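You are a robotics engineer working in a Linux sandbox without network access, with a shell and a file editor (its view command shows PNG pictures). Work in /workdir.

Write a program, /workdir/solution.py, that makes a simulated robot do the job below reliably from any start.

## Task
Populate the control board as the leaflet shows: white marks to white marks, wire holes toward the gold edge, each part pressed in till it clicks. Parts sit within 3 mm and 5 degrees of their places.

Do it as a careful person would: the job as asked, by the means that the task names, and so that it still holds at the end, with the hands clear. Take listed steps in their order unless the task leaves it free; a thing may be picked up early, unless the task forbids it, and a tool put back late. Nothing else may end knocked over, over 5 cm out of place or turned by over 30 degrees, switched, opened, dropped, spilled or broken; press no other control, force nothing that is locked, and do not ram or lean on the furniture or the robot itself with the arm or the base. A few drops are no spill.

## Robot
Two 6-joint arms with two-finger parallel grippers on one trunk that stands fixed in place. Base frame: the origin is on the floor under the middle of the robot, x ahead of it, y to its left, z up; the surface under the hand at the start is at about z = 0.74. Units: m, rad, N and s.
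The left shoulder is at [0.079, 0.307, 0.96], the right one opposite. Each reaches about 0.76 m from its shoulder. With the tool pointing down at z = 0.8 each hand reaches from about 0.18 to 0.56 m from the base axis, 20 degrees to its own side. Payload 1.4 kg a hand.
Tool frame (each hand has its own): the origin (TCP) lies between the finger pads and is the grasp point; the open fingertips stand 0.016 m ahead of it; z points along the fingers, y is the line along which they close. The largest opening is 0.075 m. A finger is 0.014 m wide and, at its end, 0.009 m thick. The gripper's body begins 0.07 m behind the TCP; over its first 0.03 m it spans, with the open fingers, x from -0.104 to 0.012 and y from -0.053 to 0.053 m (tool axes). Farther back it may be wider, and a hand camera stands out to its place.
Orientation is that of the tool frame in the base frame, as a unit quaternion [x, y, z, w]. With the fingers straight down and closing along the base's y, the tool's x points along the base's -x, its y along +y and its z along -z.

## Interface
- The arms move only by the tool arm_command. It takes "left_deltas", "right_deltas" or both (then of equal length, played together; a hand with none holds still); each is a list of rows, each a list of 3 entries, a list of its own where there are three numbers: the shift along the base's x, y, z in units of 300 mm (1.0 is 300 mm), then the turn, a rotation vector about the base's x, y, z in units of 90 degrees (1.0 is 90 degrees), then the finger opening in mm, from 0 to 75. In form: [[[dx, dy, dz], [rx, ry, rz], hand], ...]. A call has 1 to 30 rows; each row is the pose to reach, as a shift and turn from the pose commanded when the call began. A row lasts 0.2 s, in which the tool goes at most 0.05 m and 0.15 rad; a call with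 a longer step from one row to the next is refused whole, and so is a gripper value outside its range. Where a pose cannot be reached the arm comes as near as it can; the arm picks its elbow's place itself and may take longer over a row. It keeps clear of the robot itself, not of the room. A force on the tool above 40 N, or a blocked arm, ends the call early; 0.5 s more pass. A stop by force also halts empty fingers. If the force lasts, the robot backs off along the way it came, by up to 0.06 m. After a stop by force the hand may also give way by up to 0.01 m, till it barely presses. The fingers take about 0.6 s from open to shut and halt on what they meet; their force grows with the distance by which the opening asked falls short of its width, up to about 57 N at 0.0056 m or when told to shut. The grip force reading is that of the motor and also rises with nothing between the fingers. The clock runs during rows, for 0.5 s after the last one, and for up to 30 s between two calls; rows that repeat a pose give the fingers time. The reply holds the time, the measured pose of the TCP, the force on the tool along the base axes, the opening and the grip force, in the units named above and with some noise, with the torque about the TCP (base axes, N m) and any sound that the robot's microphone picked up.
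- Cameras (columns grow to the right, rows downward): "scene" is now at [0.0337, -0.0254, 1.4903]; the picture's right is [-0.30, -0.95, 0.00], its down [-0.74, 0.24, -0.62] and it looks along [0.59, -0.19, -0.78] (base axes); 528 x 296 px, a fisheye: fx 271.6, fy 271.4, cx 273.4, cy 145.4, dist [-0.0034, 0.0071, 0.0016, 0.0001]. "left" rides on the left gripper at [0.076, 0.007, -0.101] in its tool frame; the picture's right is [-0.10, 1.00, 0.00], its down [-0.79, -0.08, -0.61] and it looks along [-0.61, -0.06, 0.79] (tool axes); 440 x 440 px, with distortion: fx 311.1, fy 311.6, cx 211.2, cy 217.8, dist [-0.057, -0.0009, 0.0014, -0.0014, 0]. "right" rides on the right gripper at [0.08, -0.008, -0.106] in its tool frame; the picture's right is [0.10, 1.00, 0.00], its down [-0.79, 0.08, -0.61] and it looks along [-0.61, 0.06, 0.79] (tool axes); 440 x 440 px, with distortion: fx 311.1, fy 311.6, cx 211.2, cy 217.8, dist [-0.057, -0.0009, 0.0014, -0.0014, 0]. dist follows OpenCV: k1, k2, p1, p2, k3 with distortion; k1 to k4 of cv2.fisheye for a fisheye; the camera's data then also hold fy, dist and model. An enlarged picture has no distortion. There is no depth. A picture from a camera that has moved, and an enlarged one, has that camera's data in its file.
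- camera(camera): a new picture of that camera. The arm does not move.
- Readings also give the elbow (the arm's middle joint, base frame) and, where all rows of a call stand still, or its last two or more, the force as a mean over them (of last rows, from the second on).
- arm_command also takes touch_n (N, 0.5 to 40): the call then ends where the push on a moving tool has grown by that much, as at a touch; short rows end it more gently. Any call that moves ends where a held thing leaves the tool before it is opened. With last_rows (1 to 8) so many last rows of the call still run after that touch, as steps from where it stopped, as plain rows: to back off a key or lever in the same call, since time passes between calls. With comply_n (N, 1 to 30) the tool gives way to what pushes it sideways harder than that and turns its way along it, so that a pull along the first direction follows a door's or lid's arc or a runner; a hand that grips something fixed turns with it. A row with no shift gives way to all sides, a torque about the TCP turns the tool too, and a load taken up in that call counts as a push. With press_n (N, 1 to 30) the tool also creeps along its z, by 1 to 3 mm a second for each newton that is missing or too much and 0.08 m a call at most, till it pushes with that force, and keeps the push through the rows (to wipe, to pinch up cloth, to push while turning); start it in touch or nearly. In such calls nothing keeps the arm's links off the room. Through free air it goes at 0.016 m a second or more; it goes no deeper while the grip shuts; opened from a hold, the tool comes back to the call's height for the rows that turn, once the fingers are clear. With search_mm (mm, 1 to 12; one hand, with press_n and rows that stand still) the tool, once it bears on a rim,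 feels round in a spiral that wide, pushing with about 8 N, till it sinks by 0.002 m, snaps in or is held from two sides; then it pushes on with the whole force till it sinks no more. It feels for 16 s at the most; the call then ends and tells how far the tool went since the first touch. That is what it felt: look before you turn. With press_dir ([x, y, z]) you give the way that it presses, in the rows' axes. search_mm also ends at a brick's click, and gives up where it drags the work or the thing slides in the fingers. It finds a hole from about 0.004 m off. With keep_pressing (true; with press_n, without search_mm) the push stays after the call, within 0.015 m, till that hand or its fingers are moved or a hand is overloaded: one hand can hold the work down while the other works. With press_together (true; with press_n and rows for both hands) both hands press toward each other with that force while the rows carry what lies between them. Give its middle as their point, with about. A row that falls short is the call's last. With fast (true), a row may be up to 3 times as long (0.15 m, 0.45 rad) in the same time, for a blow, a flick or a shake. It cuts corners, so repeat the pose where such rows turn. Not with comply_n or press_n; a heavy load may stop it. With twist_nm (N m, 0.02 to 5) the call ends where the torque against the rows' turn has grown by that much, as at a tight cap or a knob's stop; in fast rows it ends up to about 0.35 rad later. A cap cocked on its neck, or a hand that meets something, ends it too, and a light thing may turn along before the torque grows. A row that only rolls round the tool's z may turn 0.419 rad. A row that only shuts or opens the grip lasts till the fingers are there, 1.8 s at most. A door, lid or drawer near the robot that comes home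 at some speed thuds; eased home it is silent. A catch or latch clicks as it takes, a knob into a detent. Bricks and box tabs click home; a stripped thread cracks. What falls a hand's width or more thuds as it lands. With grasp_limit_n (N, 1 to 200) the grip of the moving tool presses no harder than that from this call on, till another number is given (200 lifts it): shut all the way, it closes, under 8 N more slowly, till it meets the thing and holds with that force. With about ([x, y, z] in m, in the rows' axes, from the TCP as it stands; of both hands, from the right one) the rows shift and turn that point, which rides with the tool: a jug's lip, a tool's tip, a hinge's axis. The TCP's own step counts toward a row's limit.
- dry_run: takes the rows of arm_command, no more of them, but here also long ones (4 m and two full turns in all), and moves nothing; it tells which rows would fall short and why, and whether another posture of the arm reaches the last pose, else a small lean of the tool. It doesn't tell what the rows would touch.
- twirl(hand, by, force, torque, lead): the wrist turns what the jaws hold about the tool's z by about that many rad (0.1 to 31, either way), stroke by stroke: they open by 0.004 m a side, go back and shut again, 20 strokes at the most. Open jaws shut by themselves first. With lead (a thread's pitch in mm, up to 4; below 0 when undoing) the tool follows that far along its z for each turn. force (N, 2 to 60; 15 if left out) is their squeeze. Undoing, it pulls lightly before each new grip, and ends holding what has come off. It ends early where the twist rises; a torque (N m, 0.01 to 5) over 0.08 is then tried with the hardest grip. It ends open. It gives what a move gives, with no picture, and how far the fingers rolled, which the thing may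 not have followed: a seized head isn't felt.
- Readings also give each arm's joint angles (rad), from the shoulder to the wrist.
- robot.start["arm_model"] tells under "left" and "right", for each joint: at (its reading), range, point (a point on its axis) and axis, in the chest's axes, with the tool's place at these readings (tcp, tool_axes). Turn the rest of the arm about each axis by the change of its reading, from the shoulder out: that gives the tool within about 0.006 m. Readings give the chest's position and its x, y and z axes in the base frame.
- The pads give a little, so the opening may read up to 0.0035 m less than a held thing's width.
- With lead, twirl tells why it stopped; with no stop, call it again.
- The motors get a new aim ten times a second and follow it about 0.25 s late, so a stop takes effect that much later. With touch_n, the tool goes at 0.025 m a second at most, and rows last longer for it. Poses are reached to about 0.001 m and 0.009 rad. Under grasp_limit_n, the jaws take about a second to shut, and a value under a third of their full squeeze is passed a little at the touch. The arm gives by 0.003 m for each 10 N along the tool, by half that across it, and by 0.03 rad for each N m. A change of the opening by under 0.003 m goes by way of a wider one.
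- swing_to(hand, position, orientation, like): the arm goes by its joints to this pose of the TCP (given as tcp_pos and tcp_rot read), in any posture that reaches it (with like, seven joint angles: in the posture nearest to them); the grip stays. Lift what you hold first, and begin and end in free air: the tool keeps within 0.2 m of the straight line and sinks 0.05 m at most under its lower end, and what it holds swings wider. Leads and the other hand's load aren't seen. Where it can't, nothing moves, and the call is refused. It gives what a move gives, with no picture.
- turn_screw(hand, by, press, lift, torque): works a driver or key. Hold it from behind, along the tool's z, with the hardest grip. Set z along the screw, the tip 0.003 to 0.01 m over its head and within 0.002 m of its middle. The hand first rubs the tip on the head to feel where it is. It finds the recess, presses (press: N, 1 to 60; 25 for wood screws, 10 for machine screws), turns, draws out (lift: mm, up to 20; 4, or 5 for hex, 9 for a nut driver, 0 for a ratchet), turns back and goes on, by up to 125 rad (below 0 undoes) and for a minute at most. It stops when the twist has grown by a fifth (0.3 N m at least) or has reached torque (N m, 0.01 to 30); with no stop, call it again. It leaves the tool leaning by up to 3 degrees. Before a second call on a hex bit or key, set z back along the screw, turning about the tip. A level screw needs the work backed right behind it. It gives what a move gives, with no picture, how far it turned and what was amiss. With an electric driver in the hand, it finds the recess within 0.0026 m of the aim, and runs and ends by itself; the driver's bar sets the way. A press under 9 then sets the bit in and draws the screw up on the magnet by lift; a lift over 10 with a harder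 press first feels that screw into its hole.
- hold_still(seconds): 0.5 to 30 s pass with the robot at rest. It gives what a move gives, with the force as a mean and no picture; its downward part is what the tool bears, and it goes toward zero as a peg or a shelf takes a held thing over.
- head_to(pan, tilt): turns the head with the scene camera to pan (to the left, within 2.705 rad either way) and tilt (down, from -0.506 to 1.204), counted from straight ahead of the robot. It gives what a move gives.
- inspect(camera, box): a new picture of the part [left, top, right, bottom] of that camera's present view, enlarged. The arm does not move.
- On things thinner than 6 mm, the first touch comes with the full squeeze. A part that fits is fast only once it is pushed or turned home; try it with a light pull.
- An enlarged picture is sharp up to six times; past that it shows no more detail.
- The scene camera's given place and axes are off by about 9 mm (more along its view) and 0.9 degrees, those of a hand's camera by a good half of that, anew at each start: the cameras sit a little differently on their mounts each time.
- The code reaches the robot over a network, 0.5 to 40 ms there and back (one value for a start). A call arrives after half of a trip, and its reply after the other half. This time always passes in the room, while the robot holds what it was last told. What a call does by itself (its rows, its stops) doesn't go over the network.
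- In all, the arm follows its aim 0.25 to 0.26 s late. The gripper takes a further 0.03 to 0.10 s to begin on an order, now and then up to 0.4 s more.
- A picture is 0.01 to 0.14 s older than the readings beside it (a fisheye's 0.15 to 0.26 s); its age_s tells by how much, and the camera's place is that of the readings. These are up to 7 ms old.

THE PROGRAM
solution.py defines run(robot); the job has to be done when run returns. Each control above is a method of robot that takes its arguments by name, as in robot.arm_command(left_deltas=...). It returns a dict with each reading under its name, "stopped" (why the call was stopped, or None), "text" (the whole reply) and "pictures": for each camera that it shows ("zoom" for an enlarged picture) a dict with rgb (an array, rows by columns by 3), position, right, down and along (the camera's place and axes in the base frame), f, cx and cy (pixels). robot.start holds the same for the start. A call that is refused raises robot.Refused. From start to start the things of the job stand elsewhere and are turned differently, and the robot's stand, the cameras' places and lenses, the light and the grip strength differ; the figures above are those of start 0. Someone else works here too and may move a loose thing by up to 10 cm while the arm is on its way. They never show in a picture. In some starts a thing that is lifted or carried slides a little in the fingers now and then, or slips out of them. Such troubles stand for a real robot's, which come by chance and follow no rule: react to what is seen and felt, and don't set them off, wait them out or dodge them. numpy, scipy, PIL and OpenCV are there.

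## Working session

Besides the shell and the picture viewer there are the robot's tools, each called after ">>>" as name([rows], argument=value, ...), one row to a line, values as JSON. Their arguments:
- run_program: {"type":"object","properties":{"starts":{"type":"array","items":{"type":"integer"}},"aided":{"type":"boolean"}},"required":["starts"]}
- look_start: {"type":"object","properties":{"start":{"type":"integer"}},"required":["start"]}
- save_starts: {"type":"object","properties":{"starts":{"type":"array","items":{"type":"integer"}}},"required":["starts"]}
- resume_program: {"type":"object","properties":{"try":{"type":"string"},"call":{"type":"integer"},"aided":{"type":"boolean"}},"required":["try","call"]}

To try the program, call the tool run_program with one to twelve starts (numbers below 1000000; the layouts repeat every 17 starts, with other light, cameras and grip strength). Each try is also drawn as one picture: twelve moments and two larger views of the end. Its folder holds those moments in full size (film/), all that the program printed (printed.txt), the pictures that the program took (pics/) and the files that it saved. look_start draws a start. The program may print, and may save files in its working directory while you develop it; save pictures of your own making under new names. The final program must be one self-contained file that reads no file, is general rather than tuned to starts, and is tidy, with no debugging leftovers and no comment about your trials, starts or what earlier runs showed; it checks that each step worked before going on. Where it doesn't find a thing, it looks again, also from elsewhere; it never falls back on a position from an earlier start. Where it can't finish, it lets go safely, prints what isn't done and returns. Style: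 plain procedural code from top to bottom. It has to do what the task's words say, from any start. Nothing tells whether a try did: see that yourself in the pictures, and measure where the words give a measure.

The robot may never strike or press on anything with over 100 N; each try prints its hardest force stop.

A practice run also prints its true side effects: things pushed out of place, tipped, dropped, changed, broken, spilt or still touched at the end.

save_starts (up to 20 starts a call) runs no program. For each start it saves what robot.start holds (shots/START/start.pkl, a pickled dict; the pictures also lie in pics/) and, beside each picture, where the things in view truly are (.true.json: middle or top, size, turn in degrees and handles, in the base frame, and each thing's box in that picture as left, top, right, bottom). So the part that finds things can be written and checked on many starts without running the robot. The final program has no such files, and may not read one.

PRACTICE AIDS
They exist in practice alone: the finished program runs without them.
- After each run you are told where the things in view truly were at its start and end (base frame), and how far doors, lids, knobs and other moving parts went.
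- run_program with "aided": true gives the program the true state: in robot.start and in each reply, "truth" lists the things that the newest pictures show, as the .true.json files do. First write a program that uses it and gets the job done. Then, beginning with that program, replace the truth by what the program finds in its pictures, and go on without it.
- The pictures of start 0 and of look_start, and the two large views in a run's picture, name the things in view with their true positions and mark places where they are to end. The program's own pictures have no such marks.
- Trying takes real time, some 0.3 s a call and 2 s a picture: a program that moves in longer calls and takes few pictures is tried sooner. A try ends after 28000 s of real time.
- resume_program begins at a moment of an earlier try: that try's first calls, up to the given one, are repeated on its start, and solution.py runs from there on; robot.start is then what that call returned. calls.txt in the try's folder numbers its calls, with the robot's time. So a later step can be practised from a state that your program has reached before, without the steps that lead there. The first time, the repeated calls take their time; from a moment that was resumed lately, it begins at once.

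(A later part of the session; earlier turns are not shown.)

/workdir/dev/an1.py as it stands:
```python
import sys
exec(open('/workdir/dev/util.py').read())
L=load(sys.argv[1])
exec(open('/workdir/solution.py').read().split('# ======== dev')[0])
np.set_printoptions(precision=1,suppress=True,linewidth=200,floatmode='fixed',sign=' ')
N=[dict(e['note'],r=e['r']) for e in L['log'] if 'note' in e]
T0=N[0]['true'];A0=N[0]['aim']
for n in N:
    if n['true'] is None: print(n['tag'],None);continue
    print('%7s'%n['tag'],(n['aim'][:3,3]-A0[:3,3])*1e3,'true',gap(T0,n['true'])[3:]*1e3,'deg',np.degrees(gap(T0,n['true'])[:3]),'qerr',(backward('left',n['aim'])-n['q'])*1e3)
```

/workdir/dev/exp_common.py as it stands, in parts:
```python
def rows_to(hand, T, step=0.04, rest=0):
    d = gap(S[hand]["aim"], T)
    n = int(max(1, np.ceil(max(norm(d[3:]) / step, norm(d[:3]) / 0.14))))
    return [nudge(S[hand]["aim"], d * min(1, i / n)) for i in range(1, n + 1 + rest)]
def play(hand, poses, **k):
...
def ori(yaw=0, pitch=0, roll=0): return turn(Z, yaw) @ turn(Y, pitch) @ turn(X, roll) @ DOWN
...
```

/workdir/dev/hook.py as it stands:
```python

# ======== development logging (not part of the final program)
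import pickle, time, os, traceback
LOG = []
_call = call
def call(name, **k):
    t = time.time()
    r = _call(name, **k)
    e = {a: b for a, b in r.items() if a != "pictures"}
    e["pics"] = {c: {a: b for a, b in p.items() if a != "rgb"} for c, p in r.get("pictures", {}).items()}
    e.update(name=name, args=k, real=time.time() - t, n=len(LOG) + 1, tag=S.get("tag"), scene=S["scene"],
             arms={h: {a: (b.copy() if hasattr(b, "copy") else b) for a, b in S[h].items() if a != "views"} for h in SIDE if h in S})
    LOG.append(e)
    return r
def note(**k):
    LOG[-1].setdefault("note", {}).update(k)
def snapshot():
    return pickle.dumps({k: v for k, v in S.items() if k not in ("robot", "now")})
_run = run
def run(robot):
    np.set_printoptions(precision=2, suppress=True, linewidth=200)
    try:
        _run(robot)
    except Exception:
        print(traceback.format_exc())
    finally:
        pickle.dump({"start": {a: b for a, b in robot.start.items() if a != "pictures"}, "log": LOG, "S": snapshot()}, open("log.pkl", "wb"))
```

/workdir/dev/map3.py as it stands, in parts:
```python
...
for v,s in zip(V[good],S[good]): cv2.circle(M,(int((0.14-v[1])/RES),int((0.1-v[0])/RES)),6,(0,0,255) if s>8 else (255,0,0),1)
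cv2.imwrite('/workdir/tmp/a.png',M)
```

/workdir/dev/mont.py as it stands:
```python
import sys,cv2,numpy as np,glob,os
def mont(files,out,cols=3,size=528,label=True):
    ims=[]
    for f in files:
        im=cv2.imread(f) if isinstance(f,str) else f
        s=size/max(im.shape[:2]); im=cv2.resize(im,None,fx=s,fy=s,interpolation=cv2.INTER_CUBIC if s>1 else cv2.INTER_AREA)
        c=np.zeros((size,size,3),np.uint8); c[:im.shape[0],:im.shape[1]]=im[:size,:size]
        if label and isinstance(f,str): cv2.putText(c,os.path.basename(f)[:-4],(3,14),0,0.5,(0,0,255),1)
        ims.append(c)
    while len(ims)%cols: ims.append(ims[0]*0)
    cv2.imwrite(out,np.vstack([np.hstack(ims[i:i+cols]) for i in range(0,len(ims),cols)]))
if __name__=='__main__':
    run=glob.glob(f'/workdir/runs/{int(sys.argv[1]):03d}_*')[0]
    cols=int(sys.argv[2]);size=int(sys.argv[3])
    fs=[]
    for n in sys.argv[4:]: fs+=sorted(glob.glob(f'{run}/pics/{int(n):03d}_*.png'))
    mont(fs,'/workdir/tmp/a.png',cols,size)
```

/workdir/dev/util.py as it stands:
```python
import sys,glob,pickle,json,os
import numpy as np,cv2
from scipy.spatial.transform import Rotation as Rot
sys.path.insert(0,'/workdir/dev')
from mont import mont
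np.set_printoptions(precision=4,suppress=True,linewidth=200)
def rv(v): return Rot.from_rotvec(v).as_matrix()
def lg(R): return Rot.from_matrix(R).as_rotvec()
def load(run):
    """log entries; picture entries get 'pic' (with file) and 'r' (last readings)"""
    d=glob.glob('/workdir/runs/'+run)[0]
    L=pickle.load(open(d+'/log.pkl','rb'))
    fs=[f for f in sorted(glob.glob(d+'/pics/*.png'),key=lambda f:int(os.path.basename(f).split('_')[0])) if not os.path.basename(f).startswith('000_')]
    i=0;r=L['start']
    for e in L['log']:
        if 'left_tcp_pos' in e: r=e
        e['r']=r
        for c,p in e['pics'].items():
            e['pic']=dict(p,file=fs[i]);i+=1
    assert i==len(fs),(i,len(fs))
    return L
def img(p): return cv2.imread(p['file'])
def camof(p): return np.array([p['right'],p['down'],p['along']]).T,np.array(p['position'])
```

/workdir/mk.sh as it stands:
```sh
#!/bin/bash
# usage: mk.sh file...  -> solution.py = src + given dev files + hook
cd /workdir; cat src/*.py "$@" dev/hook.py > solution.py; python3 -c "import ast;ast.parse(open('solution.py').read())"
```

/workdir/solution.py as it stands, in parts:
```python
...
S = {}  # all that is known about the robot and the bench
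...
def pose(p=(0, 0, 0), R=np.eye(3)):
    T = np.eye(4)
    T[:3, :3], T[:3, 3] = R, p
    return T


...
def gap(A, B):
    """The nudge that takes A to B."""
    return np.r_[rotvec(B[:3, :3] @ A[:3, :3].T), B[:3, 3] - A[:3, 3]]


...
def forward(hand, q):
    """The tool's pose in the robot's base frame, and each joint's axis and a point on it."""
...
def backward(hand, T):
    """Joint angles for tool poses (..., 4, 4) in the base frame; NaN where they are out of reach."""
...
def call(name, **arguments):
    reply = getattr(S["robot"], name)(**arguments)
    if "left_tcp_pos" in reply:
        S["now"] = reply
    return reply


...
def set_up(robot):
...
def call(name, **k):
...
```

View /workdir/tmp/mosaic.png

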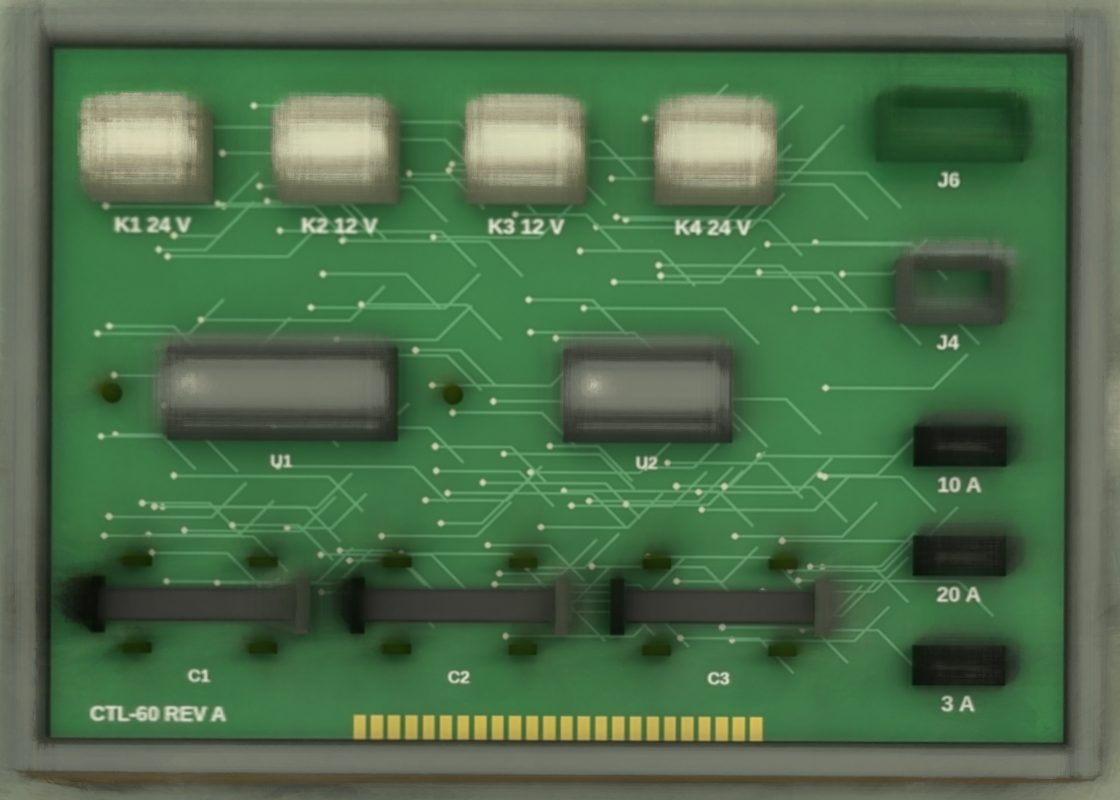

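```bash
cd /workdir; python3 dev/an1.py 008_start15; ls runs/005_start0/pics; cat shots/0/pics/*scene*.true.json | head -c 2500
```

```text
      0 [ 0.0  0.0  0.0] true [ 0.0  0.0  0.0] deg [-0.0 -0.0  0.0] qerr [ -2.2   8.3  22.7 -15.5   3.9   3.3]
  still [ 0.0  0.0  0.0] true [-0.2  0.1 -0.2] deg [ 0.0  0.0 -0.0] qerr [ -2.2   8.3  22.7 -16.5   3.9   3.3]
  still [ 0.0  0.0  0.0] true [-0.2  0.1 -0.4] deg [ 0.0  0.0 -0.0] qerr [ -2.2   8.3  22.7 -16.5   3.9   3.3]
  still [ 0.0  0.0  0.0] true [-0.3  0.1 -0.5] deg [ 0.1  0.1 -0.0] qerr [ -2.2   8.3  22.7 -16.5   3.9   3.3]
      x [ 1.0  0.0  0.0] true [-0.8  0.3 -1.9] deg [ 0.2  0.2 -0.0] qerr [ -3.3  10.9  11.6 -11.1   3.9   2.2]
      x [ 2.0  0.0  0.0] true [-0.4  0.1 -2.8] deg [ 0.2  0.3 -0.0] qerr [ -3.4   7.7  12.3 -12.5   3.9   1.1]
      x [ 3.0  0.0  0.0] true [-0.1 -0.1 -3.6] deg [ 0.3  0.4 -0.0] qerr [ -2.5   8.6   7.7 -10.9   3.9   0.0]
      x [ 4.0  0.0  0.0] true [ 0.9 -0.8 -3.5] deg [ 0.3  0.3 -0.0] qerr [ -3.6   9.6  10.0 -10.1   2.9  -1.1]
      x [ 5.0  0.0  0.0] true [ 1.5 -1.1 -3.3] deg [ 0.2  0.3 -0.0] qerr [-4.7  9.8  6.9 -9.1  2.9 -2.2]
      x [ 6.0  0.0  0.0] true [ 2.3 -1.6 -4.1] deg [ 0.3  0.3 -0.0] qerr [-3.8 11.0  3.6 -5.1  2.9 -3.2]
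      x [ 7.0  0.0  0.0] true [ 2.6 -1.5 -4.0] deg [ 0.3  0.3  0.0] qerr [-4.9 15.5 -4.1 -1.8  2.9 -4.3]
      x [ 6.0  0.0  0.0] true [ 2.7 -1.5 -4.0] deg [ 0.3  0.3  0.0] qerr [-3.8  9.0  8.6 -8.1  2.9 -3.2]
      x [ 5.0  0.0  0.0] true [ -1.6   1.8 -14.6] deg [ 0.8  1.1  0.0] qerr [ -0.7   2.8 -24.1  14.9   2.9  -1.2]
      x [ 4.0  0.0  0.0] true [ 2.2 -0.4 -6.9] deg [ 0.4  0.5  0.1] qerr [  0.4  -4.4  21.0 -12.1   2.9  -0.1]
      x [ 3.0  0.0  0.0] true [ -3.3   3.4 -17.3] deg [ 1.1  1.5  0.1] qerr [  1.5  -9.4 -11.3   7.1   2.9   1.0]
      x [ 2.0  0.0  0.0] true [ -4.6   4.4 -19.3] deg [ 1.2  1.6  0.1] qerr [  0.6 -11.3 -16.7   9.5   2.9   1.1]
      x [ 1.0  0.0  0.0] true [ -4.6   4.4 -19.3] deg [ 1.1  1.6  0.1] qerr [  3.7 -17.1  -5.4   3.9   2.9   3.2]
      x [ 0.0  0.0  0.0] true [ -5.4   5.0 -18.5] deg [ 1.2  1.6  0.1] qerr [  2.8 -13.7  -7.3   4.5   2.9   4.3]
      x [-1.0  0.0  0.0] true [ -6.6   5.7 -18.8] deg [ 1.2  1.7  0.1] qerr [  1.9 -11.3 -11.4   7.2   2.9   4.4]
      x [-2.0  0.0  0.0] true [ -7.0   5.9 -19.1] deg [ 1.2  1.6  0.1] qerr [  3.0 -14.8  -9.8   7.9   2.9   5.6]
      x [-3.0  0.0  0.0] true [ -7.3   6.2 -19.9] deg [ 1.2  1.7  0.1] qerr [  2.1 -18.2  -6.3   7.8   2.9   6.7]
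      x [-4.0  0.0  0.0] true [ -8.5   7.0 -19.3] deg [ 1.2  1.7  0.1] qerr [  3.2 -15.4  -9.9   7.8   3.0   7.8]
      x [-5.0  0.0  0.0] true [ -9.8   7.8 -19.4] deg [ 1.2  1.7  0.1] qerr [  4.4  -9.7 -16.8  11.8   3.0   8.9]
      x [-4.0  0.0  0.0] true [ -9.8   7.8 -19.3] deg [ 1.2  1.7  0.1] qerr [  3.2  -6.4 -26.9  14.8   3.0   7.8]
      x [-3.0  0.0  0.0] true [ -8.5   6.9 -17.9] deg [ 1.1  1.4  0.1] qerr [  4.1  -1.2 -30.3  16.8   2.9   6.7]
      x [-2.0  0.0  0.0] true [ -8.2   6.6 -17.5] deg [ 1.1  1.4  0.1] qerr [  3.0   4.2 -39.8  22.9   2.9   5.6]
      x [-1.0  0.0  0.0] true [ -5.3   4.7 -13.0] deg [ 0.7  0.8  0.1] qerr [  1.9   9.7 -30.4  20.2   2.9   4.4]
      x [ 0.0  0.0  0.0] true [ -5.2   4.7 -13.0] deg [ 0.7  0.8  0.1] qerr [  2.8  15.3 -41.3  25.5   2.9   3.3]
      y [ 0.0  1.0  0.0] true [ -5.2   4.7 -12.9] deg [ 0.7  0.8  0.1] qerr [  1.1  11.5 -33.9  21.9   2.9   2.7]
      y [ 0.0  2.0  0.0] true [ -5.1   4.7 -12.9] deg [ 0.7  0.8  0.1] qerr [ -0.5   7.8 -26.6  18.4   2.9   1.1]
      y [ 0.0  3.0  0.0] true [ -5.0   4.8 -12.9] deg [ 0.6  0.8  0.1] qerr [ -0.1   4.1 -19.5  14.9   2.9  -0.6]
      y [ 0.0  4.0  0.0] true [ -5.6   5.5 -13.9] deg [ 0.8  0.9  0.1] qerr [ -0.8   0.5 -18.4  14.5   2.9  -2.2]
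      y [ 0.0  5.0  0.0] true [ -5.1   6.3 -14.0] deg [ 0.8  0.9  0.1] qerr [ -2.4  -3.1 -11.4  11.1   2.9  -1.8]
      y [ 0.0  6.0  0.0] true [ -6.3   8.2 -16.0] deg [ 0.9  1.3  0.1] qerr [ -0.0  -4.7 -12.5   9.8   2.8  -1.5]
      y [ 0.0  7.0  0.0] true [ -7.8  10.2 -18.5] deg [ 1.2  1.5  0.1] qerr [  0.3  -6.2 -21.7  11.5   2.8  -1.1]
      y [ 0.0  6.0  0.0] true [ -7.7  10.3 -18.4] deg [ 1.1  1.5  0.1] qerr [  2.0  -2.7 -28.5  16.8   2.8   0.5]
      y [ 0.0  5.0  0.0] true [ -7.3  10.1 -17.9] deg [ 1.1  1.5  0.1] qerr [  1.6   0.9 -33.4  18.1   2.9   2.2]
      y [ 0.0  4.0  0.0] true [ -7.0   9.8 -17.5] deg [ 1.1  1.4  0.1] qerr [  3.2   4.5 -39.4  19.5   2.9   3.8]
      y [ 0.0  3.0  0.0] true [-0.9  5.8 -5.3] deg [ 0.4  0.4  0.1] qerr [ 0.9  6.1  7.5 -6.1  2.9  5.4]
      y [ 0.0  2.0  0.0] true [-0.8  5.2 -4.7] deg [ 0.4  0.4  0.1] qerr [ 1.5  9.8  4.4 -6.6  2.9  5.1]
      y [ 0.0  1.0  0.0] true [-0.5  4.6 -4.7] deg [ 0.3  0.3  0.1] qerr [ 3.1  9.5  2.1 -5.1  2.9  6.7]
      y [ 0.0 -0.0  0.0] true [ 0.5  3.5 -4.6] deg [ 0.3  0.3  0.1] qerr [ 2.8  5.3 10.7 -8.5  2.9  6.3]
      y [ 0.0 -1.0  0.0] true [ 0.0  2.8 -4.6] deg [ 0.3  0.2  0.0] qerr [ 2.4 10.1  3.2 -4.9  2.9  8.0]
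      y [ 0.0 -2.0  0.0] true [-0.5  0.9 -4.7] deg [ 0.3  0.3  0.0] qerr [ 1.0  9.0  4.6 -4.2  2.9  6.6]
      y [ 0.0 -3.0  0.0] true [ 0.2 -0.1 -4.9] deg [ 0.3  0.3  0.0] qerr [ 2.6  5.9 10.8 -7.4  3.0  6.2]
      y [ 0.0 -4.0  0.0] true [ 0.8 -0.9 -4.9] deg [ 0.2  0.2  0.0] qerr [  2.2   1.9  17.0 -10.6   3.0   7.8]
      y [ 0.0 -5.0  0.0] true [ 0.3 -1.7 -4.8] deg [ 0.3  0.3  0.0] qerr [ 1.9  6.0 10.0 -6.7  3.0  7.4]
      y [ 0.0 -4.0  0.0] true [ 0.3 -1.8 -4.8] deg [ 0.3  0.3  0.0] qerr [  0.2   1.9  18.0 -10.6   3.0   5.8]
      y [ 0.0 -3.0  0.0] true [ 0.2 -1.8 -4.9] deg [ 0.3  0.3  0.0] qerr [ -1.4  -2.1  25.8 -14.4   3.0   4.2]
      y [ 0.0 -2.0  0.0] true [ -5.6   2.1 -16.8] deg [ 1.0  1.3  0.0] qerr [ -1.0  -5.0 -18.4  12.8   2.9   2.6]
      y [ 0.0 -1.0  0.0] true [ -5.6   2.1 -16.8] deg [ 1.0  1.3  0.0] qerr [ -2.6  -8.9 -10.8   8.1   2.9   1.0]
      y [ 0.0 -0.0  0.0] true [ -7.9   3.6 -20.6] deg [ 1.3  1.7  0.0] qerr [ -2.2 -10.7 -22.3  14.5   2.9  -0.7]
      z [ 0.0 -0.0  1.0] true [ -7.8   3.6 -20.4] deg [ 1.3  1.7  0.0] qerr [ -4.2 -11.7 -22.4  17.6   2.9  -0.7]
      z [ 0.0 -0.0  2.0] true [ -7.8   3.6 -19.6] deg [ 1.3  1.7  0.0] qerr [ -2.2 -10.6 -24.6  17.7   2.9  -0.7]
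      z [ 0.0 -0.0  3.0] true [ -8.1   3.8 -19.4] deg [ 1.3  1.7  0.0] qerr [ -2.2 -11.6 -26.8  18.8   2.9  -0.7]
      z [ 0.0 -0.0  4.0] true [ -8.0   3.7 -19.2] deg [ 1.3  1.7  0.0] qerr [ -2.2 -12.5 -28.0  19.9   2.9  -0.7]
      z [ 0.0 -0.0  5.0] true [ -8.2   3.9 -18.1] deg [ 1.3  1.8  0.0] qerr [ -2.2 -13.4 -26.3  20.1   2.9  -0.7]
      z [ 0.0 -0.0  6.0] true [ -8.3   4.0 -18.0] deg [ 1.3  1.8  0.0] qerr [ -2.2 -14.2 -28.6  21.3   2.9  -0.7]
      z [ 0.0 -0.0  7.0] true [ -8.4   4.1 -16.9] deg [ 1.4  1.8  0.0] qerr [ -2.2 -12.1 -30.9  20.4   2.9  -0.7]
      z [ 0.0 -0.0  6.0] true [ -8.4   4.0 -16.8] deg [ 1.4  1.8  0.0] qerr [ -4.2 -11.2 -28.6  19.3   2.9  -0.7]
      z [ 0.0 -0.0  5.0] true [ -7.1   3.2 -15.2] deg [ 1.2  1.5  0.0] qerr [ -2.2 -11.4 -19.3  14.1   2.9  -0.7]
      z [ 0.0 -0.0  4.0] true [ -7.0   3.1 -15.2] deg [ 1.2  1.5  0.0] qerr [ -2.2 -10.5 -17.0  12.9   2.9  -0.7]
      z [ 0.0 -0.0  3.0] true [ -7.0   3.1 -15.1] deg [ 1.2  1.5  0.0] qerr [ -2.2  -8.6 -14.8   9.8   2.9  -0.7]
      z [ 0.0 -0.0  2.0] true [ -6.4   2.8 -15.3] deg [ 1.1  1.4  0.0] qerr [ -2.2  -7.6 -14.6  10.7   2.9  -0.7]
      z [ 0.0 -0.0  1.0] true [ -6.4   2.8 -15.3] deg [ 1.1  1.4  0.0] qerr [ -2.2  -6.7 -12.4   7.6   2.9  -0.7]
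      z [ 0.0 -0.0  0.0] true [ -6.1   2.5 -15.5] deg [ 1.0  1.3  0.0] qerr [ -2.2  -5.7 -10.3   5.5   2.9  -0.7]
      z [ 0.0 -0.0 -1.0] true [ -7.1   3.2 -18.1] deg [ 1.2  1.4  0.0] qerr [ -2.2  -4.8 -20.2  11.4   2.9  -0.7]
      z [ 0.0 -0.0 -2.0] true [ -7.1   3.2 -18.1] deg [ 1.2  1.4  0.0] qerr [ -2.2  -3.8 -18.2   8.4   2.9  -0.7]
      z [ 0.0 -0.0 -3.0] true [ -5.8   2.4 -18.5] deg [ 0.9  1.1  0.0] qerr [ -2.2  -2.7 -16.1  12.3   2.9  -0.7]
      z [ 0.0 -0.0 -4.0] true [ -5.8   2.4 -18.8] deg [ 0.9  1.1  0.0] qerr [ -2.2  -1.7 -16.1  11.3   2.9  -0.7]
      z [ 0.0 -0.0 -5.0] true [ -6.5   2.9 -20.7] deg [ 1.0  1.2  0.0] qerr [ -2.2  -0.7 -21.2  13.3   2.9  -0.7]
      z [ 0.0 -0.0 -4.0] true [-2.9  0.5 -9.7] deg [ 0.6  0.7  0.0] qerr [ -1.2  -2.7  21.9 -20.7   2.9  -0.7]
      z [ 0.0 -0.0 -3.0] true [-3.4  0.8 -9.4] deg [ 0.7  0.8  0.0] qerr [ -1.2  -2.7  21.9 -20.7   2.9  -0.7]
      z [ 0.0 -0.0 -2.0] true [-3.3  0.8 -9.4] deg [ 0.7  0.8  0.0] qerr [ -1.2  -3.8  19.8 -17.6   2.9  -0.7]
      z [ 0.0 -0.0 -1.0] true [-3.0  0.6 -8.1] deg [ 0.7  0.8  0.0] qerr [ -1.2  -4.8  22.8 -18.6   2.9  -0.7]
      z [ 0.0 -0.0  0.0] true [-2.9  0.6 -8.2] deg [ 0.7  0.8  0.0] qerr [ -1.2  -5.7  19.7 -13.5   2.9  -0.7]
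    ret [ 0.0 -0.0  0.0] true [-0.2  6.0 -5.3] deg [ 0.6  0.7  0.2] qerr [  5.8   3.3  12.7 -15.5   2.9   8.3]
    ret [ 0.0 -0.0  0.0] true [-0.9  4.5 -4.6] deg [ 0.4  0.4  0.0] qerr [ 2.8 12.3 -3.3 -2.5  2.9  8.3]
    ret [ 0.0 -0.0  0.0] true [-0.1  3.8 -2.2] deg [ 0.3  0.1  0.1] qerr [ 2.8 15.3  1.7 -6.5  2.9  6.3]
    ret [ 0.0 -0.0  0.0] true [ 0.9  2.7 -1.7] deg [ 0.3  0.2  0.1] qerr [  2.8   3.3  26.7 -20.5   2.9   6.3]
    ret [ 0.0 -0.0  0.0] true [-1.9 -2.1 -3.1] deg [ 0.2  0.0  0.0] qerr [-4.2  6.3 13.7 -8.5  2.9 -2.7]
    ret [ 0.0 -0.0  0.0] true [ -4.3   2.8 -13.2] deg [ 1.2  1.5  0.1] qerr [ -1.2 -20.7  27.7 -22.5   2.9   1.3]
    ret [ 0.0 -0.0  0.0] true [-4.3 -0.1 -3.2] deg [ 0.5  0.4  0.1] qerr [-2.2 12.3  3.7 -9.5  2.9 -3.7]
    ret [ 0.0 -0.0  0.0] true [-1.4  5.2 -4.0] deg [ 0.6  0.6  0.1] qerr [  4.8  10.3   3.7 -11.5   2.9   8.3]
 dither [-0.0  0.0  0.0] true [-1.8  2.4 -7.8] deg [ 0.8  0.7 -0.0] qerr [  0.8  -6.7  24.7 -18.5   0.9   3.3]
 dither [-0.0  0.0  0.0] true [ 1.3  1.7 -2.9] deg [ 0.8  0.3  0.2] qerr [ -1.2 -12.7  54.7 -37.5  -3.1   1.3]
 dither [-0.0  0.0  0.0] true [ -9.9   3.2 -10.1] deg [ 1.3  1.4 -0.2] qerr [ -6.2  15.3 -33.3   2.5   0.9  -2.7]
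 dither [-0.0  0.0  0.0] true [-9.1  3.8 -8.8] deg [ 1.0  0.8  0.2] qerr [ -6.2  31.3 -57.3  19.5   0.9  -5.7]
 dither [-0.0  0.0  0.0] true [-12.3   5.4 -15.9] deg [ 1.4  1.4  0.0] qerr [ -4.2  27.3 -80.3  35.5  -1.1  -3.7]
 dither [-0.0  0.0  0.0] true [-10.6   6.3 -15.7] deg [ 1.2  0.8  0.1] qerr [ -4.2  38.3 -97.3  54.5  -4.1  -2.7]
 dither [-0.0  0.0  0.0] true [-10.3   5.7 -12.7] deg [ 1.0  0.8 -0.0] qerr [ -4.2  40.3 -87.3  42.5  -1.1  -0.7]
 dither [-0.0  0.0  0.0] true [ -9.1   5.1 -10.2] deg [ 1.0  0.6  0.2] qerr [ -2.2  40.3 -78.3  35.5  -3.1  -3.7]
dither2 [-0.0  0.0  0.0] true [-10.7   6.4 -15.7] deg [ 1.0  0.9  0.2] qerr [  -4.2   41.3 -101.3   56.5   -1.1   -3.7]
dither2 [-0.0  0.0  0.0] true [ -9.7   5.8 -11.8] deg [ 1.0  0.7 -0.0] qerr [ -4.2  41.3 -85.3  42.5  -3.1  -0.7]
dither2 [-0.0  0.0  0.0] true [-10.3   5.2 -10.0] deg [ 1.1  0.9  0.0] qerr [ -4.2  36.3 -73.3  28.5  -1.1  -2.7]
dither2 [-0.0  0.0  0.0] true [-10.5   5.5 -10.2] deg [ 1.2  1.1  0.1] qerr [ -4.2  34.3 -69.3  23.5  -1.1  -2.7]
   down [ 0.0 -0.0 18.0] true [-8.6  4.2  8.0] deg [ 1.2  1.1  0.1] qerr [ -4.2  19.9 -40.1   8.7  -1.1  -2.7]
   down [ 0.0 -0.0 16.0] true [-8.9  4.4  3.0] deg [ 1.2  1.1  0.1] qerr [ -4.2  23.2 -55.6  23.9  -1.1  -2.7]
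   down [ 0.0 -0.0 14.0] true [-9.0  4.5  1.9] deg [ 1.2  1.0  0.1] qerr [ -2.2  24.5 -55.3  22.2  -1.1  -2.7]
   down [ 0.0 -0.0 12.0] true [-8.5  4.2  1.1] deg [ 1.1  0.9  0.1] qerr [ -4.2  26.0 -54.2  21.6  -1.1  -2.7]
   down [ 0.0 -0.0 10.0] true [-8.9  4.4 -0.9] deg [ 1.1  1.0  0.1] qerr [ -2.2  27.5 -56.2  23.1  -1.1  -2.7]
   down [ 0.0 -0.0  8.0] true [-9.2  4.7 -2.5] deg [ 1.1  1.0  0.1] qerr [ -4.2  29.1 -58.3  20.6  -1.1  -2.7]
   down [ 0.0 -0.0  6.0] true [-8.4  4.2 -3.0] deg [ 1.0  0.8  0.1] qerr [ -2.2  30.8 -54.6  21.3  -1.1  -2.7]
   down [ 0.0 -0.0  4.0] true [-8.0  3.9 -3.4] deg [ 0.9  0.7  0.1] qerr [ -2.2  32.5 -50.0  17.9  -1.1  -2.7]
   down [ 0.0 -0.0  2.0] true [-8.3  4.1 -5.6] deg [ 0.9  0.7  0.1] qerr [ -2.2  34.4 -56.6  20.7  -1.1  -2.7]
   down [ 0.0 -0.0  0.0] true [-8.0  3.9 -7.4] deg [ 0.8  0.6  0.1] qerr [ -2.2  36.3 -59.3  25.5  -1.1  -2.7]
   down [ 0.0 -0.0 -2.0] true [-11.7   6.4 -17.7] deg [ 1.2  1.1  0.1] qerr [ -2.2  38.2 -97.2  50.4  -1.1  -2.7]
   down [ 0.0 -0.0 -4.0] true [-11.1   6.1 -17.2] deg [ 1.1  0.9  0.1] qerr [ -4.2  40.3 -91.1  42.3  -1.1  -2.7]
000_left.json
000_left.png
000_right.json
000_right.png
000_scene.json
000_scene.png
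005_scene.json
005_scene.png
006_zoom.json
006_zoom.png
007_zoom.json
007_zoom.png
008_zoom.json
008_zoom.png
009_zoom.json
009_zoom.png
010_zoom.json
010_zoom.png
011_zoom.json
011_zoom.png
012_zoom.json
012_zoom.png
013_zoom.json
013_zoom.png
014_zoom.json
014_zoom.png
015_zoom.json
015_zoom.png
{"time_s": 0.0, "things": [{"name": "long chip", "centre": [0.458, 0.138, 0.745], "size": [0.052, 0.016, 0.01], "yaw": -133.0, "tilt": 0, "foot_top_z": [0.74, 0.75], "box": [176, 202, 193, 214]}, {"name": "short chip", "centre": [0.516, 0.279, 0.745], "size": [0.037, 0.016, 0.01], "yaw": 51.0, "tilt": 0, "foot_top_z": [0.74, 0.75], "box": [137, 198, 149, 206]}, {"name": "round blue capacitor", "centre": [0.43, -0.26, 0.767], "size": [0.046, 0.018, 0.018], "yaw": -144.0, "tilt": 90, "foot_top_z": [0.744, 0.79], "box": [305, 173, 312, 184]}, {"name": "round blue capacitor", "centre": [0.43, -0.31, 0.767], "size": [0.046, 0.018, 0.018], "yaw": -144.0, "tilt": 90, "foot_top_z": [0.744, 0.79], "box": [319, 169, 325, 180]}, {"name": "round blue capacitor", "centre": [0.43, -0.36, 0.767], "size": [0.046, 0.018, 0.018], "yaw": -144.0, "tilt": 90, "foot_top_z": [0.744, 0.79], "box": [333, 166, 340, 176]}, {"name": "black plug-in relay", "centre": [0.598, 0.236, 0.755], "size": [0.028, 0.021, 0.03], "yaw": 19.0, "tilt": 0, "foot_top_z": [0.74, 0.769], "box": [147, 172, 157, 184]}, {"name": "orange plug-in relay", "centre": [0.397, 0.422, 0.755], "size": [0.028, 0.021, 0.03], "yaw": -130.0, "tilt": 0, "foot_top_z": [0.74, 0.769], "box": [98, 234, 112, 247]}, {"name": "orange plug-in relay", "centre": [0.551, 0.113, 0.755], "size": [0.028, 0.021, 0.03], "yaw": -134.0, "tilt": 0, "foot_top_z": [0.74, 0.769], "box": [181, 174, 193, 186]}, {"name": "black plug-in relay", "centre": [0.273, 0.051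, 0.755], "size": [0.028, 0.021, 0.03], "yaw": -54.0, "tilt": 0, "foot_top_z": [0.74, 0.769], "box": [216, 248, 229, 262]}, {"name": "red plug-in fuse", "centre": [0.354, -0.254, 0.743], "size": [0.019, 0.006, 0.02], "yaw": -169.0, "tilt": 90, "foot_top_z": [0.74, 0.746]}, {"name": "yellow plug-in fuse", "centre": [0.279, -0.006, 0.743], "size": [0.019, 0.006, 0.02], "yaw": -101.0, "tilt": 90, "foot_top_z": [0.74, 0.746], "box": [239, 246, 247, 253]}, {"name": "purple plug-in fuse", "centre": [0.277, -0.253, 0.743], "size": [0.019, 0.006, 0.02], "yaw": -62.0, "tilt": 90, "foot_top_z": [0.74, 0.746]}, {"name": "green terminal plug", "centre": [0.371, -0.435, 0.751], "size": [0.032, 0.015, 0.022], "yaw": -12.0, "tilt": 0, "foot_top_z": [0.74, 0.762], "box": [360, 176, 367, 187]}, {"name": "grey terminal plug", "centre": [0.556, -0.238, 0.751], "size": [0.022, 0.015, 0.022], "yaw": -143.0, "tilt": 0, "foot_top_z": [0.74, 0.762]}, {"name": "white spacer", "centre": [0.35, -0.214, 0.754
```

```bash
cd /workdir; cat > dev/an2.py <<'E'
import sys
exec(open('/workdir/dev/util.py').read())
L=load(sys.argv[1])
exec(open('/workdir/solution.py').read().split('# ======== dev')[0])
np.set_printoptions(precision=1,suppress=True,linewidth=200,floatmode='fixed',sign=' ')
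t=0
for e in L['log']:
    if e['name']=='arm_command':
        A=e['arms']['left']['aim'];P=pose(e['left_tcp_pos'],Rot.from_quat(e['left_tcp_rot']).as_matrix())
        g=gap(A,P)
        if e['tag'] in('0','still','x','y','z'):
          print(e['tag'],'%.2f'%(e['time']-t),g[3:]*1e3,g[:3]*1e3,np.array(e['left_ft_force']),(backward('left',A)-np.delete(e['left_joint angles'],2))*1e3)
    t=e.get('time',t)
print([e for e in L['log'] if e['name']=='arm_command'][-40]['text'])
print([e for e in L['log'] if e['name']=='inspect'][-40]['text'])
E
python3 dev/an2.py 008_start15
```

```text
0 1.40 [ 1.7 -3.8  8.6] [-11.3 -10.4  -4.9] [ 0.1 -0.1  1.2] [ -2.2   8.3  22.7 -16.5   3.9   3.3]
still 1.40 [ 1.7 -3.8  8.5] [-11.3 -10.4  -4.9] [ 0.3 -0.3  1.0] [ -2.2   8.3  22.7 -16.5   3.9   3.3]
still 1.60 [ 1.6 -3.8  8.3] [-11.3 -10.4  -4.9] [-0.4  0.0  0.8] [ -2.2   8.3  22.7 -16.5   3.9   3.3]
still 1.10 [-0.1 -2.3  7.3] [-8.2 -4.9 -4.9] [-5.0  4.3  0.4] [ -3.3  10.9  11.6 -11.1   3.9   2.2]
x 1.00 [ 0.0 -3.6  7.8] [-6.2 -5.3 -3.0] [-3.2  2.2 -0.1] [ -3.4   7.7  12.3 -12.5   3.9   1.1]
x 1.10 [ 0.3 -2.9  6.1] [-5.9 -3.3 -3.0] [-5.3  3.7 -0.5] [ -2.5   8.6   7.7 -10.9   3.9   0.0]
x 1.00 [-0.3 -2.9  6.5] [-6.2 -5.3 -3.0] [-3.4  2.5  0.7] [ -3.6   9.6  10.0 -10.1   2.9  -1.1]
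x 1.00 [-0.5 -4.3  7.0] [-6.2 -5.3 -3.0] [-3.8  3.0 -0.2] [-4.7  9.8  6.9 -9.1  2.9 -2.2]
x 1.10 [-0.4 -2.1  6.0] [-6.2 -5.3 -3.0] [-3.7  3.4  0.6] [-3.8 11.0  3.6 -5.1  2.9 -3.2]
x 1.10 [-1.0 -1.8  6.2] [-6.2 -5.3 -1.0] [-3.6  2.1 -0.1] [-4.9 15.5 -4.1 -1.8  2.9 -4.3]
x 1.10 [-0.1 -2.1  6.2] [-6.6 -7.2  1.4] [-3.6  1.6  0.6] [-3.8  9.0  8.6 -8.1  2.9 -3.2]
x 2.00 [-2.4 -0.3 -2.7] [ 0.4  7.7 -1.1] [ 2.1 -1.0 -0.6] [ -0.7   2.8 -24.1  14.9   2.9  -1.2]
x 1.90 [ 2.4 -1.7  1.9] [-7.8 -2.9 -1.0] [-2.2  1.9 -1.0] [  0.4  -4.4  21.0 -12.1   2.9  -0.1]
x 1.80 [-1.8 -0.1 -7.0] [ 5.4 12.8 -1.2] [ 2.6 -2.4 -0.5] [  1.5  -9.4 -11.3   7.1   2.9   1.0]
x 1.00 [-3.6  1.5 -9.7] [ 7.8 14.4 -3.1] [ 1.1 -1.6 -0.8] [  0.6 -11.3 -16.7   9.5   2.9   1.1]
x 1.00 [-2.0  2.3 -8.8] [ 7.8 14.4 -1.2] [ 3.2 -2.6 -0.1] [  3.7 -17.1  -5.4   3.9   2.9   3.2]
x 1.10 [-1.8  2.3 -7.7] [ 7.8 14.4 -1.2] [ 3.3 -2.9 -0.7] [  2.8 -13.7  -7.3   4.5   2.9   4.3]
x 1.00 [-2.1  2.7 -7.3] [ 7.8 14.4 -3.1] [ 6.3 -3.7 -1.9] [  1.9 -11.3 -11.4   7.2   2.9   4.4]
x 1.10 [-1.7  2.1 -8.3] [ 7.8 14.4 -3.1] [ 3.9 -2.0 -0.5] [  3.0 -14.8  -9.8   7.9   2.9   5.6]
x 1.10 [ -1.1   2.2 -10.0] [ 7.8 14.4 -5.1] [ 5.2 -3.3 -0.7] [  2.1 -18.2  -6.3   7.8   2.9   6.7]
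x 1.00 [ -3.0   3.2 -10.2] [ 7.8 14.4 -5.1] [ 3.7 -1.5 -1.4] [  3.2 -15.4  -9.9   7.8   3.0   7.8]
x 1.00 [-2.3  4.6 -9.4] [ 7.8 14.4 -5.1] [ 4.1 -2.9 -0.5] [  4.4  -9.7 -16.8  11.8   3.0   8.9]
x 1.20 [-3.4  4.7 -9.5] [ 6.6 18.7 -3.2] [ 0.9  0.1 -0.4] [  3.2  -6.4 -26.9  14.8   3.0   7.8]
x 1.10 [-2.7  3.9 -7.3] [ 5.8 14.8 -3.1] [-4.6  3.3 -0.6] [  4.1  -1.2 -30.3  16.8   2.9   6.7]
x 1.20 [-4.1  3.4 -6.0] [ 3.5 13.2 -1.2] [-0.7 -0.5 -0.6] [  3.0   4.2 -39.8  22.9   2.9   5.6]
x 1.00 [-1.9  2.1 -3.8] [-0.4  3.8 -1.1] [-2.4  0.3 -0.5] [  1.9   9.7 -30.4  20.2   2.9   4.4]
x 1.10 [-2.8  2.8 -3.3] [-0.4  3.8 -1.1] [-2.5  1.7 -0.5] [  2.8  15.3 -41.3  25.5   2.9   3.3]
x 1.00 [-2.6  2.1 -3.3] [-0.8  1.8  0.9] [-2.3  2.0 -0.3] [  1.1  11.5 -33.9  21.9   2.9   2.7]
y 1.00 [-2.5  0.8 -3.1] [-0.8  1.8 -1.1] [ 1.9 -1.6  0.3] [ -0.5   7.8 -26.6  18.4   2.9   1.1]
y 1.20 [-1.2  0.3 -3.0] [-0.8  1.8  0.9] [-1.9  0.5  0.2] [ -0.1   4.1 -19.5  14.9   2.9  -0.6]
y 1.00 [-2.3 -0.3 -3.7] [-0.4  3.8  0.9] [ 2.6 -1.2 -0.2] [ -0.8   0.5 -18.4  14.5   2.9  -2.2]
y 1.00 [-0.6  0.3 -3.0] [-0.4  3.8  0.9] [ 3.5 -3.1  0.3] [ -2.4  -3.1 -11.4  11.1   2.9  -1.8]
y 1.00 [-2.6 -0.2 -5.5] [ 2.7  9.3 -1.1] [ 4.9 -4.1 -0.6] [ -0.0  -4.7 -12.5   9.8   2.8  -1.5]
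y 1.30 [-4.0  2.2 -8.3] [  4.6  19.1   3.1] [-1.6  1.4 -0.7] [  0.3  -6.2 -21.7  11.5   2.8  -1.1]
y 1.10 [-3.9  2.9 -8.0] [  4.6  19.1   3.1] [ 0.7 -0.1 -1.3] [  2.0  -2.7 -28.5  16.8   2.8   0.5]
y 1.20 [-4.6  3.5 -7.3] [  5.8  14.8   0.8] [-0.9  0.4 -0.6] [  1.6   0.9 -33.4  18.1   2.9   2.2]
y 1.10 [-4.5  4.2 -8.5] [  5.8  14.8   0.8] [-3.0  2.8 -0.5] [  3.2   4.5 -39.4  19.5   2.9   3.8]
y 1.90 [ 1.2 -0.4  4.5] [-7.8 -2.9 -1.0] [-3.7  2.4  0.3] [ 0.9  6.1  7.5 -6.1  2.9  5.4]
y 1.00 [ 1.0 -1.5  5.7] [-8.2 -4.9 -1.0] [-2.5  2.0 -0.9] [ 1.5  9.8  4.4 -6.6  2.9  5.1]
y 1.10 [ 3.0  1.0  5.2] [-8.2 -4.9 -1.0] [-3.4  2.5  0.2] [ 3.1  9.5  2.1 -5.1  2.9  6.7]
y 1.00 [ 3.4  0.2  4.8] [-8.2 -4.9 -1.0] [-7.2  4.6  0.6] [ 2.8  5.3 10.7 -8.5  2.9  6.3]
y 1.00 [ 1.6 -0.2  6.4] [-8.6 -6.9 -2.9] [-3.9  2.8  0.0] [ 2.4 10.1  3.2 -4.9  2.9  8.0]
y 1.10 [ 0.8 -0.2  5.6] [-8.6 -6.9 -4.9] [-4.5  3.8  0.5] [ 1.0  9.0  4.6 -4.2  2.9  6.6]
y 1.10 [ 2.7 -0.7  5.4] [-8.6 -6.9 -2.9] [-3.7  2.0  0.1] [ 2.6  5.9 10.8 -7.4  3.0  6.2]
y 1.00 [ 2.7 -0.5  4.3] [-8.6 -6.9 -2.9] [-3.1  3.3  0.4] [  2.2   1.9  17.0 -10.6   3.0   7.8]
y 1.10 [ 2.0 -0.1  4.6] [-8.6 -6.9 -2.9] [-4.4  2.2 -0.8] [ 1.9  6.0 10.0 -6.7  3.0  7.4]
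y 1.30 [ 2.1 -1.3  4.6] [-8.6 -6.9 -4.9] [-3.0  3.2  0.2] [  0.2   1.9  18.0 -10.6   3.0   5.8]
y 1.20 [ 2.3 -2.1  4.6] [-8.6 -6.9 -2.9] [ 1.0 -0.8  0.2] [ -1.4  -2.1  25.8 -14.4   3.0   4.2]
y 1.90 [-3.5  1.4 -7.2] [ 5.1 10.8 -5.1] [ 2.5 -1.9 -0.1] [ -1.0  -5.0 -18.4  12.8   2.9   2.6]
y 1.00 [-3.3  0.8 -7.2] [ 6.6  8.5 -5.0] [ 2.2 -1.2  0.6] [ -2.6  -8.9 -10.8   8.1   2.9   1.0]
y 1.10 [-4.9  1.6 -9.1] [ 6.6 18.7 -3.2] [ 3.0 -3.3 -0.7] [ -2.2 -10.7 -22.3  14.5   2.9  -0.7]
y 1.00 [-5.1  1.5 -9.8] [ 6.6 18.7 -3.2] [ 2.7 -1.1 -1.2] [ -4.2 -11.7 -22.4  17.6   2.9  -0.7]
z 1.00 [ -4.6   0.1 -11.1] [ 8.6 18.3 -3.2] [ 1.5 -1.6 -0.6] [ -2.2 -10.6 -24.6  17.7   2.9  -0.7]
z 1.00 [ -5.0   0.3 -12.0] [ 8.9 20.3 -3.2] [-0.2 -0.4 -0.8] [ -2.2 -11.6 -26.8  18.8   2.9  -0.7]
z 1.00 [ -5.8   1.7 -12.6] [ 8.9 20.3 -3.2] [-1.6  0.9 -0.5] [ -2.2 -12.5 -28.0  19.9   2.9  -0.7]
z 1.10 [ -5.6   1.3 -12.2] [ 8.9 20.3 -1.2] [ 0.7 -0.4 -1.1] [ -2.2 -13.4 -26.3  20.1   2.9  -0.7]
z 1.00 [ -6.0   1.2 -13.0] [ 8.9 20.3 -1.2] [ 0.8 -0.1 -1.6] [ -2.2 -14.2 -28.6  21.3   2.9  -0.7]
z 1.00 [ -4.9   1.3 -12.9] [ 8.9 20.3 -1.2] [ 1.3  0.2 -1.0] [ -2.2 -12.1 -30.9  20.4   2.9  -0.7]
z 1.00 [ -4.8   0.9 -11.9] [10.5 17.9 -3.2] [ 1.9 -2.0 -0.8] [ -4.2 -11.2 -28.6  19.3   2.9  -0.7]
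z 1.10 [-4.5  1.3 -9.1] [ 6.2 16.7 -3.2] [-0.4  0.3 -0.8] [ -2.2 -11.4 -19.3  14.1   2.9  -0.7]
z 1.00 [-3.6  0.6 -9.0] [ 5.8 14.8 -3.1] [ 1.2 -1.3 -0.4] [ -2.2 -10.5 -17.0  12.9   2.9  -0.7]
z 1.00 [-3.7  0.5 -7.8] [ 5.8 14.8 -3.1] [ 2.0 -1.7  0.1] [ -2.2  -8.6 -14.8   9.8   2.9  -0.7]
z 1.00 [-1.6 -0.9 -6.6] [ 5.1 10.8 -3.1] [ 4.4 -2.6 -0.1] [ -2.2  -7.6 -14.6  10.7   2.9  -0.7]
z 1.00 [-1.8 -0.8 -5.8] [ 5.1 10.8 -3.1] [ 2.1 -2.1 -0.9] [ -2.2  -6.7 -12.4   7.6   2.9  -0.7]
z 1.10 [-1.3 -1.0 -5.0] [ 4.7  8.9 -1.1] [ 2.1 -1.3 -0.3] [ -2.2  -5.7 -10.3   5.5   2.9  -0.7]
z 0.90 [-4.4  0.2 -6.8] [ 5.4 12.8 -3.1] [ 3.5 -2.3  0.0] [ -2.2  -4.8 -20.2  11.4   2.9  -0.7]
z 1.00 [-4.2  0.6 -5.8] [ 5.4 12.8 -3.1] [ 1.0 -0.2 -0.4] [ -2.2  -3.8 -18.2   8.4   2.9  -0.7]
z 1.10 [-3.1 -0.6 -5.2] [ 0.4  7.7 -1.1] [ 2.1 -2.3  0.7] [ -2.2  -2.7 -16.1  12.3   2.9  -0.7]
z 1.00 [-3.1 -0.8 -4.5] [ 0.4  7.7 -1.1] [ 2.3 -1.7 -0.6] [ -2.2  -1.7 -16.1  11.3   2.9  -0.7]
z 1.30 [-3.5  0.8 -5.5] [ 4.7  8.9 -3.1] [-2.0  0.3  0.2] [ -2.2  -0.7 -21.2  13.3   2.9  -0.7]
z 2.10 [ 0.7 -1.0  4.8] [ 1.6  3.4 -3.0] [-4.1  2.0 -0.7] [ -1.2  -2.7  21.9 -20.7   2.9  -0.7]
z 1.00 [ 0.2 -0.8  4.3] [ 1.6  3.4 -3.0] [-2.1  1.5  0.4] [ -1.2  -2.7  21.9 -20.7   2.9  -0.7]
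z 1.10 [ 0.3 -0.9  3.3] [ 1.6  3.4 -3.0] [-2.0  1.6 -0.1] [ -1.2  -3.8  19.8 -17.6   2.9  -0.7]
z 1.00 [ 0.5 -0.9  3.7] [ 1.6  3.4 -1.1] [-1.6  1.5 -0.1] [ -1.2  -4.8  22.8 -18.6   2.9  -0.7]
z 1.80 [ 1.0 -1.0  2.5] [-3.1  0.2 -1.0] [ 2.1 -1.4  0.7] [ -1.2  -5.7  19.7 -13.5   2.9  -0.7]
z 1.00 [-1.8 -0.1 -5.5] [ 5.4 12.8 -1.2] [ 4.6 -2.4 -1.3] [ -2.5 -17.7  11.3  -7.9   2.8  -1.9]
z 1.00 [ 1.8  2.9  4.4] [-1.2 -0.2 -3.0] [-2.0  3.5 -0.3] [  5.8   3.3  12.7 -15.5   2.9   8.3]
time: 180.0
left_tcp_pos: [0.4576, 0.0305, 0.8255]
left_tcp_rot: [0.191, 0.981, -0.011, 0.008]
left_ft_force: [-6.2, 3.7, -0.4]
left_ft_torque: [-0.03, -0.04, 0.08]
left_finger_gap: 0.075
left_finger_force: 0.2
left_joint angles: [0.574, 1.194, 0.0, 0.578, 1.349, 1.557, 0.188]
left_elbow: [0.2834, 0.1551, 1.0565]
right_tcp_pos: [0.1213, -0.5622, 1.002]
right_tcp_rot: [0.608, 0.794, 0.0, 0.002]
right_ft_force: [1.1, 0.0, -0.3]
right_ft_torque: [-0.02, 0.01, -0.02]
right_finger_gap: 0.075
right_finger_force: 0.1
right_joint angles: [-1.339, 0.152, 0.0, 1.574, 1.412, 1.571, -0.03]
right_elbow: [0.0732, -0.3577, 1.2204]
left joints allow a turn about the tool's z of: [2.269, -1.92]
chest position: [0.0007, -0.0007, 0.9598]
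chest axes: [[1.0, 0.0, 0.0], [0.0, 1.0, 0.0], [0.0, 0.0, 1.0]]
head pan, tilt: [0.0, 1.0]
2.21 times; it has an f, cx and cy of its own
```

```bash
cd /workdir; cat > dev/exp2.py <<'E'
def run(robot):
    set_up(robot)
    h = "left"
    T = pose([0.36, 0.25, 0.88]) @ ori(-10)
    play(h, rows_to(h, T, rest=1))
    q0 = backward(h, T)
    for j in (2, 1, 3):
        q = q0.copy()
        for s in [1] * 16 + [-1] * 32 + [1] * 16:
            q[j] += s * 0.003
            S["tag"] = "j%d" % j
            t = S["now"]["time"]
            play(h, [forward(h, q)[0]])
            if S["now"]["time"] - t > 1.5:
                S["tag"] = "hold"
                for i in range(3): call("hold_still", seconds=0.5)
    for name, ax in (("x", X), ("z", Z)):
        for s in [1] * 10 + [-1] * 20 + [1] * 10:
            S["tag"] = name
            t = S["now"]["time"]
            play(h, [pose(ax * s * 0.001) @ S[h]["aim"]])
            if S["now"]["time"] - t > 1.5:
                S["tag"] = "hold"
                for i in range(3): call("hold_still", seconds=0.5)
E
./mk.sh dev/exp_common.py dev/exp2.py
cat > dev/an2.py <<'E'
import sys
exec(open('/workdir/dev/util.py').read())
L=load(sys.argv[1])
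exec(open('/workdir/solution.py').read().split('# ======== dev')[0])
import matplotlib; matplotlib.use('Agg'); import matplotlib.pyplot as plt
h=sys.argv[2] if len(sys.argv)>2 else 'left'
E=[e for e in L['log'] if 'left_tcp_pos' in e and e['tag']]
qc=np.array([backward(h,e['arms'][h]['aim']) for e in E]);q=np.array([np.delete(e[h+'_joint angles'],2) for e in E]);t=np.array([e['time'] for e in E])
fig,ax=plt.subplots(6,1,figsize=(16,12),sharex=True)
for i,j in enumerate((1,2,3)):
    ax[i].plot((qc[:,j]-qc[0,j])*1e3,'-');ax[i].plot((q[:,j]-qc[0,j])*1e3,'.-');ax[i].grid()
ax[3].plot(np.r_[1,np.diff(t)],'.-')
P=np.array([forward(h,x)[0][:3,3] for x in q]);A=np.array([e['arms'][h]['aim'][:3,3] for e in E])
ax[4].plot((P-A)*1e3,'.-');ax[4].grid()
ax[5].plot([e[h+'_ft_force'] for e in E],'.-');ax[5].grid()
plt.tight_layout();plt.savefig('/workdir/tmp/a.png',dpi=85)
E
python3 -c "import matplotlib; print(matplotlib.__version__)"
```

```text
Traceback (most recent call last):
  File "<string>", line 1, in <module>
    import matplotlib; print(matplotlib.__version__)
    ^^^^^^^^^^^^^^^^^
ModuleNotFoundError: No module named 'matplotlib'
```

>>> run_program(starts=[15])

```text
start 15: the program ran to its end; ended at 328 s after 321 calls; force stops 0; side effects: none; picture: runs/009_start15/film.png
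truly, at the start (base frame, m): long chip middle [0.583, 0.354, 0.745], turned 23.0 degrees; short chip middle [0.608, 0.123, 0.745], turned 47.0 degrees; round blue capacitor middle [0.48, -0.26, 0.767], turned -144.0 degrees; round blue capacitor middle [0.48, -0.31, 0.767], turned -144.0 degrees; round blue capacitor middle [0.48, -0.36, 0.767], turned -144.0 degrees; black plug-in relay middle [0.399, 0.451, 0.755], turned 42.0 degrees; orange plug-in relay middle [0.558, 0.255, 0.755], turned 62.0 degrees; orange plug-in relay middle [0.349, 0.349, 0.755], turned 85.0 degrees; black plug-in relay middle [0.316, 0.108, 0.755], turned -66.0 degrees; green terminal plug middle [0.672, -0.101, 0.751], turned 124.0 degrees; grey terminal plug middle [0.306, -0.348, 0.751], turned -21.0 degrees; white spacer middle [0.484, 0.144, 0.754], turned -144.0 degrees; display module middle [0.419, 0.261, 0.745], turned 172.0 degrees
truly, at the end (base frame, m): long chip middle [0.583, 0.354, 0.745], turned 23.0 degrees; short chip middle [0.608, 0.123, 0.745], turned 47.0 degrees; round blue capacitor middle [0.48, -0.26, 0.767], turned -144.0 degrees; round blue capacitor middle [0.48, -0.31, 0.767], turned -144.0 degrees; round blue capacitor middle [0.48, -0.36, 0.767], turned -144.0 degrees; black plug-in relay middle [0.399, 0.451, 0.755], turned 42.0 degrees; orange plug-in relay middle [0.349, 0.349, 0.755], turned 85.0 degrees; black plug-in relay middle [0.316, 0.108, 0.755], turned -66.0 degrees; green terminal plug middle [0.672, -0.101, 0.751], turned 124.0 degrees; grey terminal plug middle [0.306, -0.348, 0.751], turned -21.0 degrees; white spacer middle [0.484, 0.144, 0.754], turned -144.0 degrees; display module middle [0.419, 0.261, 0.745], turned 172.0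 degrees; control board middle [0.44, -0.03, 0.763], turned -90.0 degrees
```

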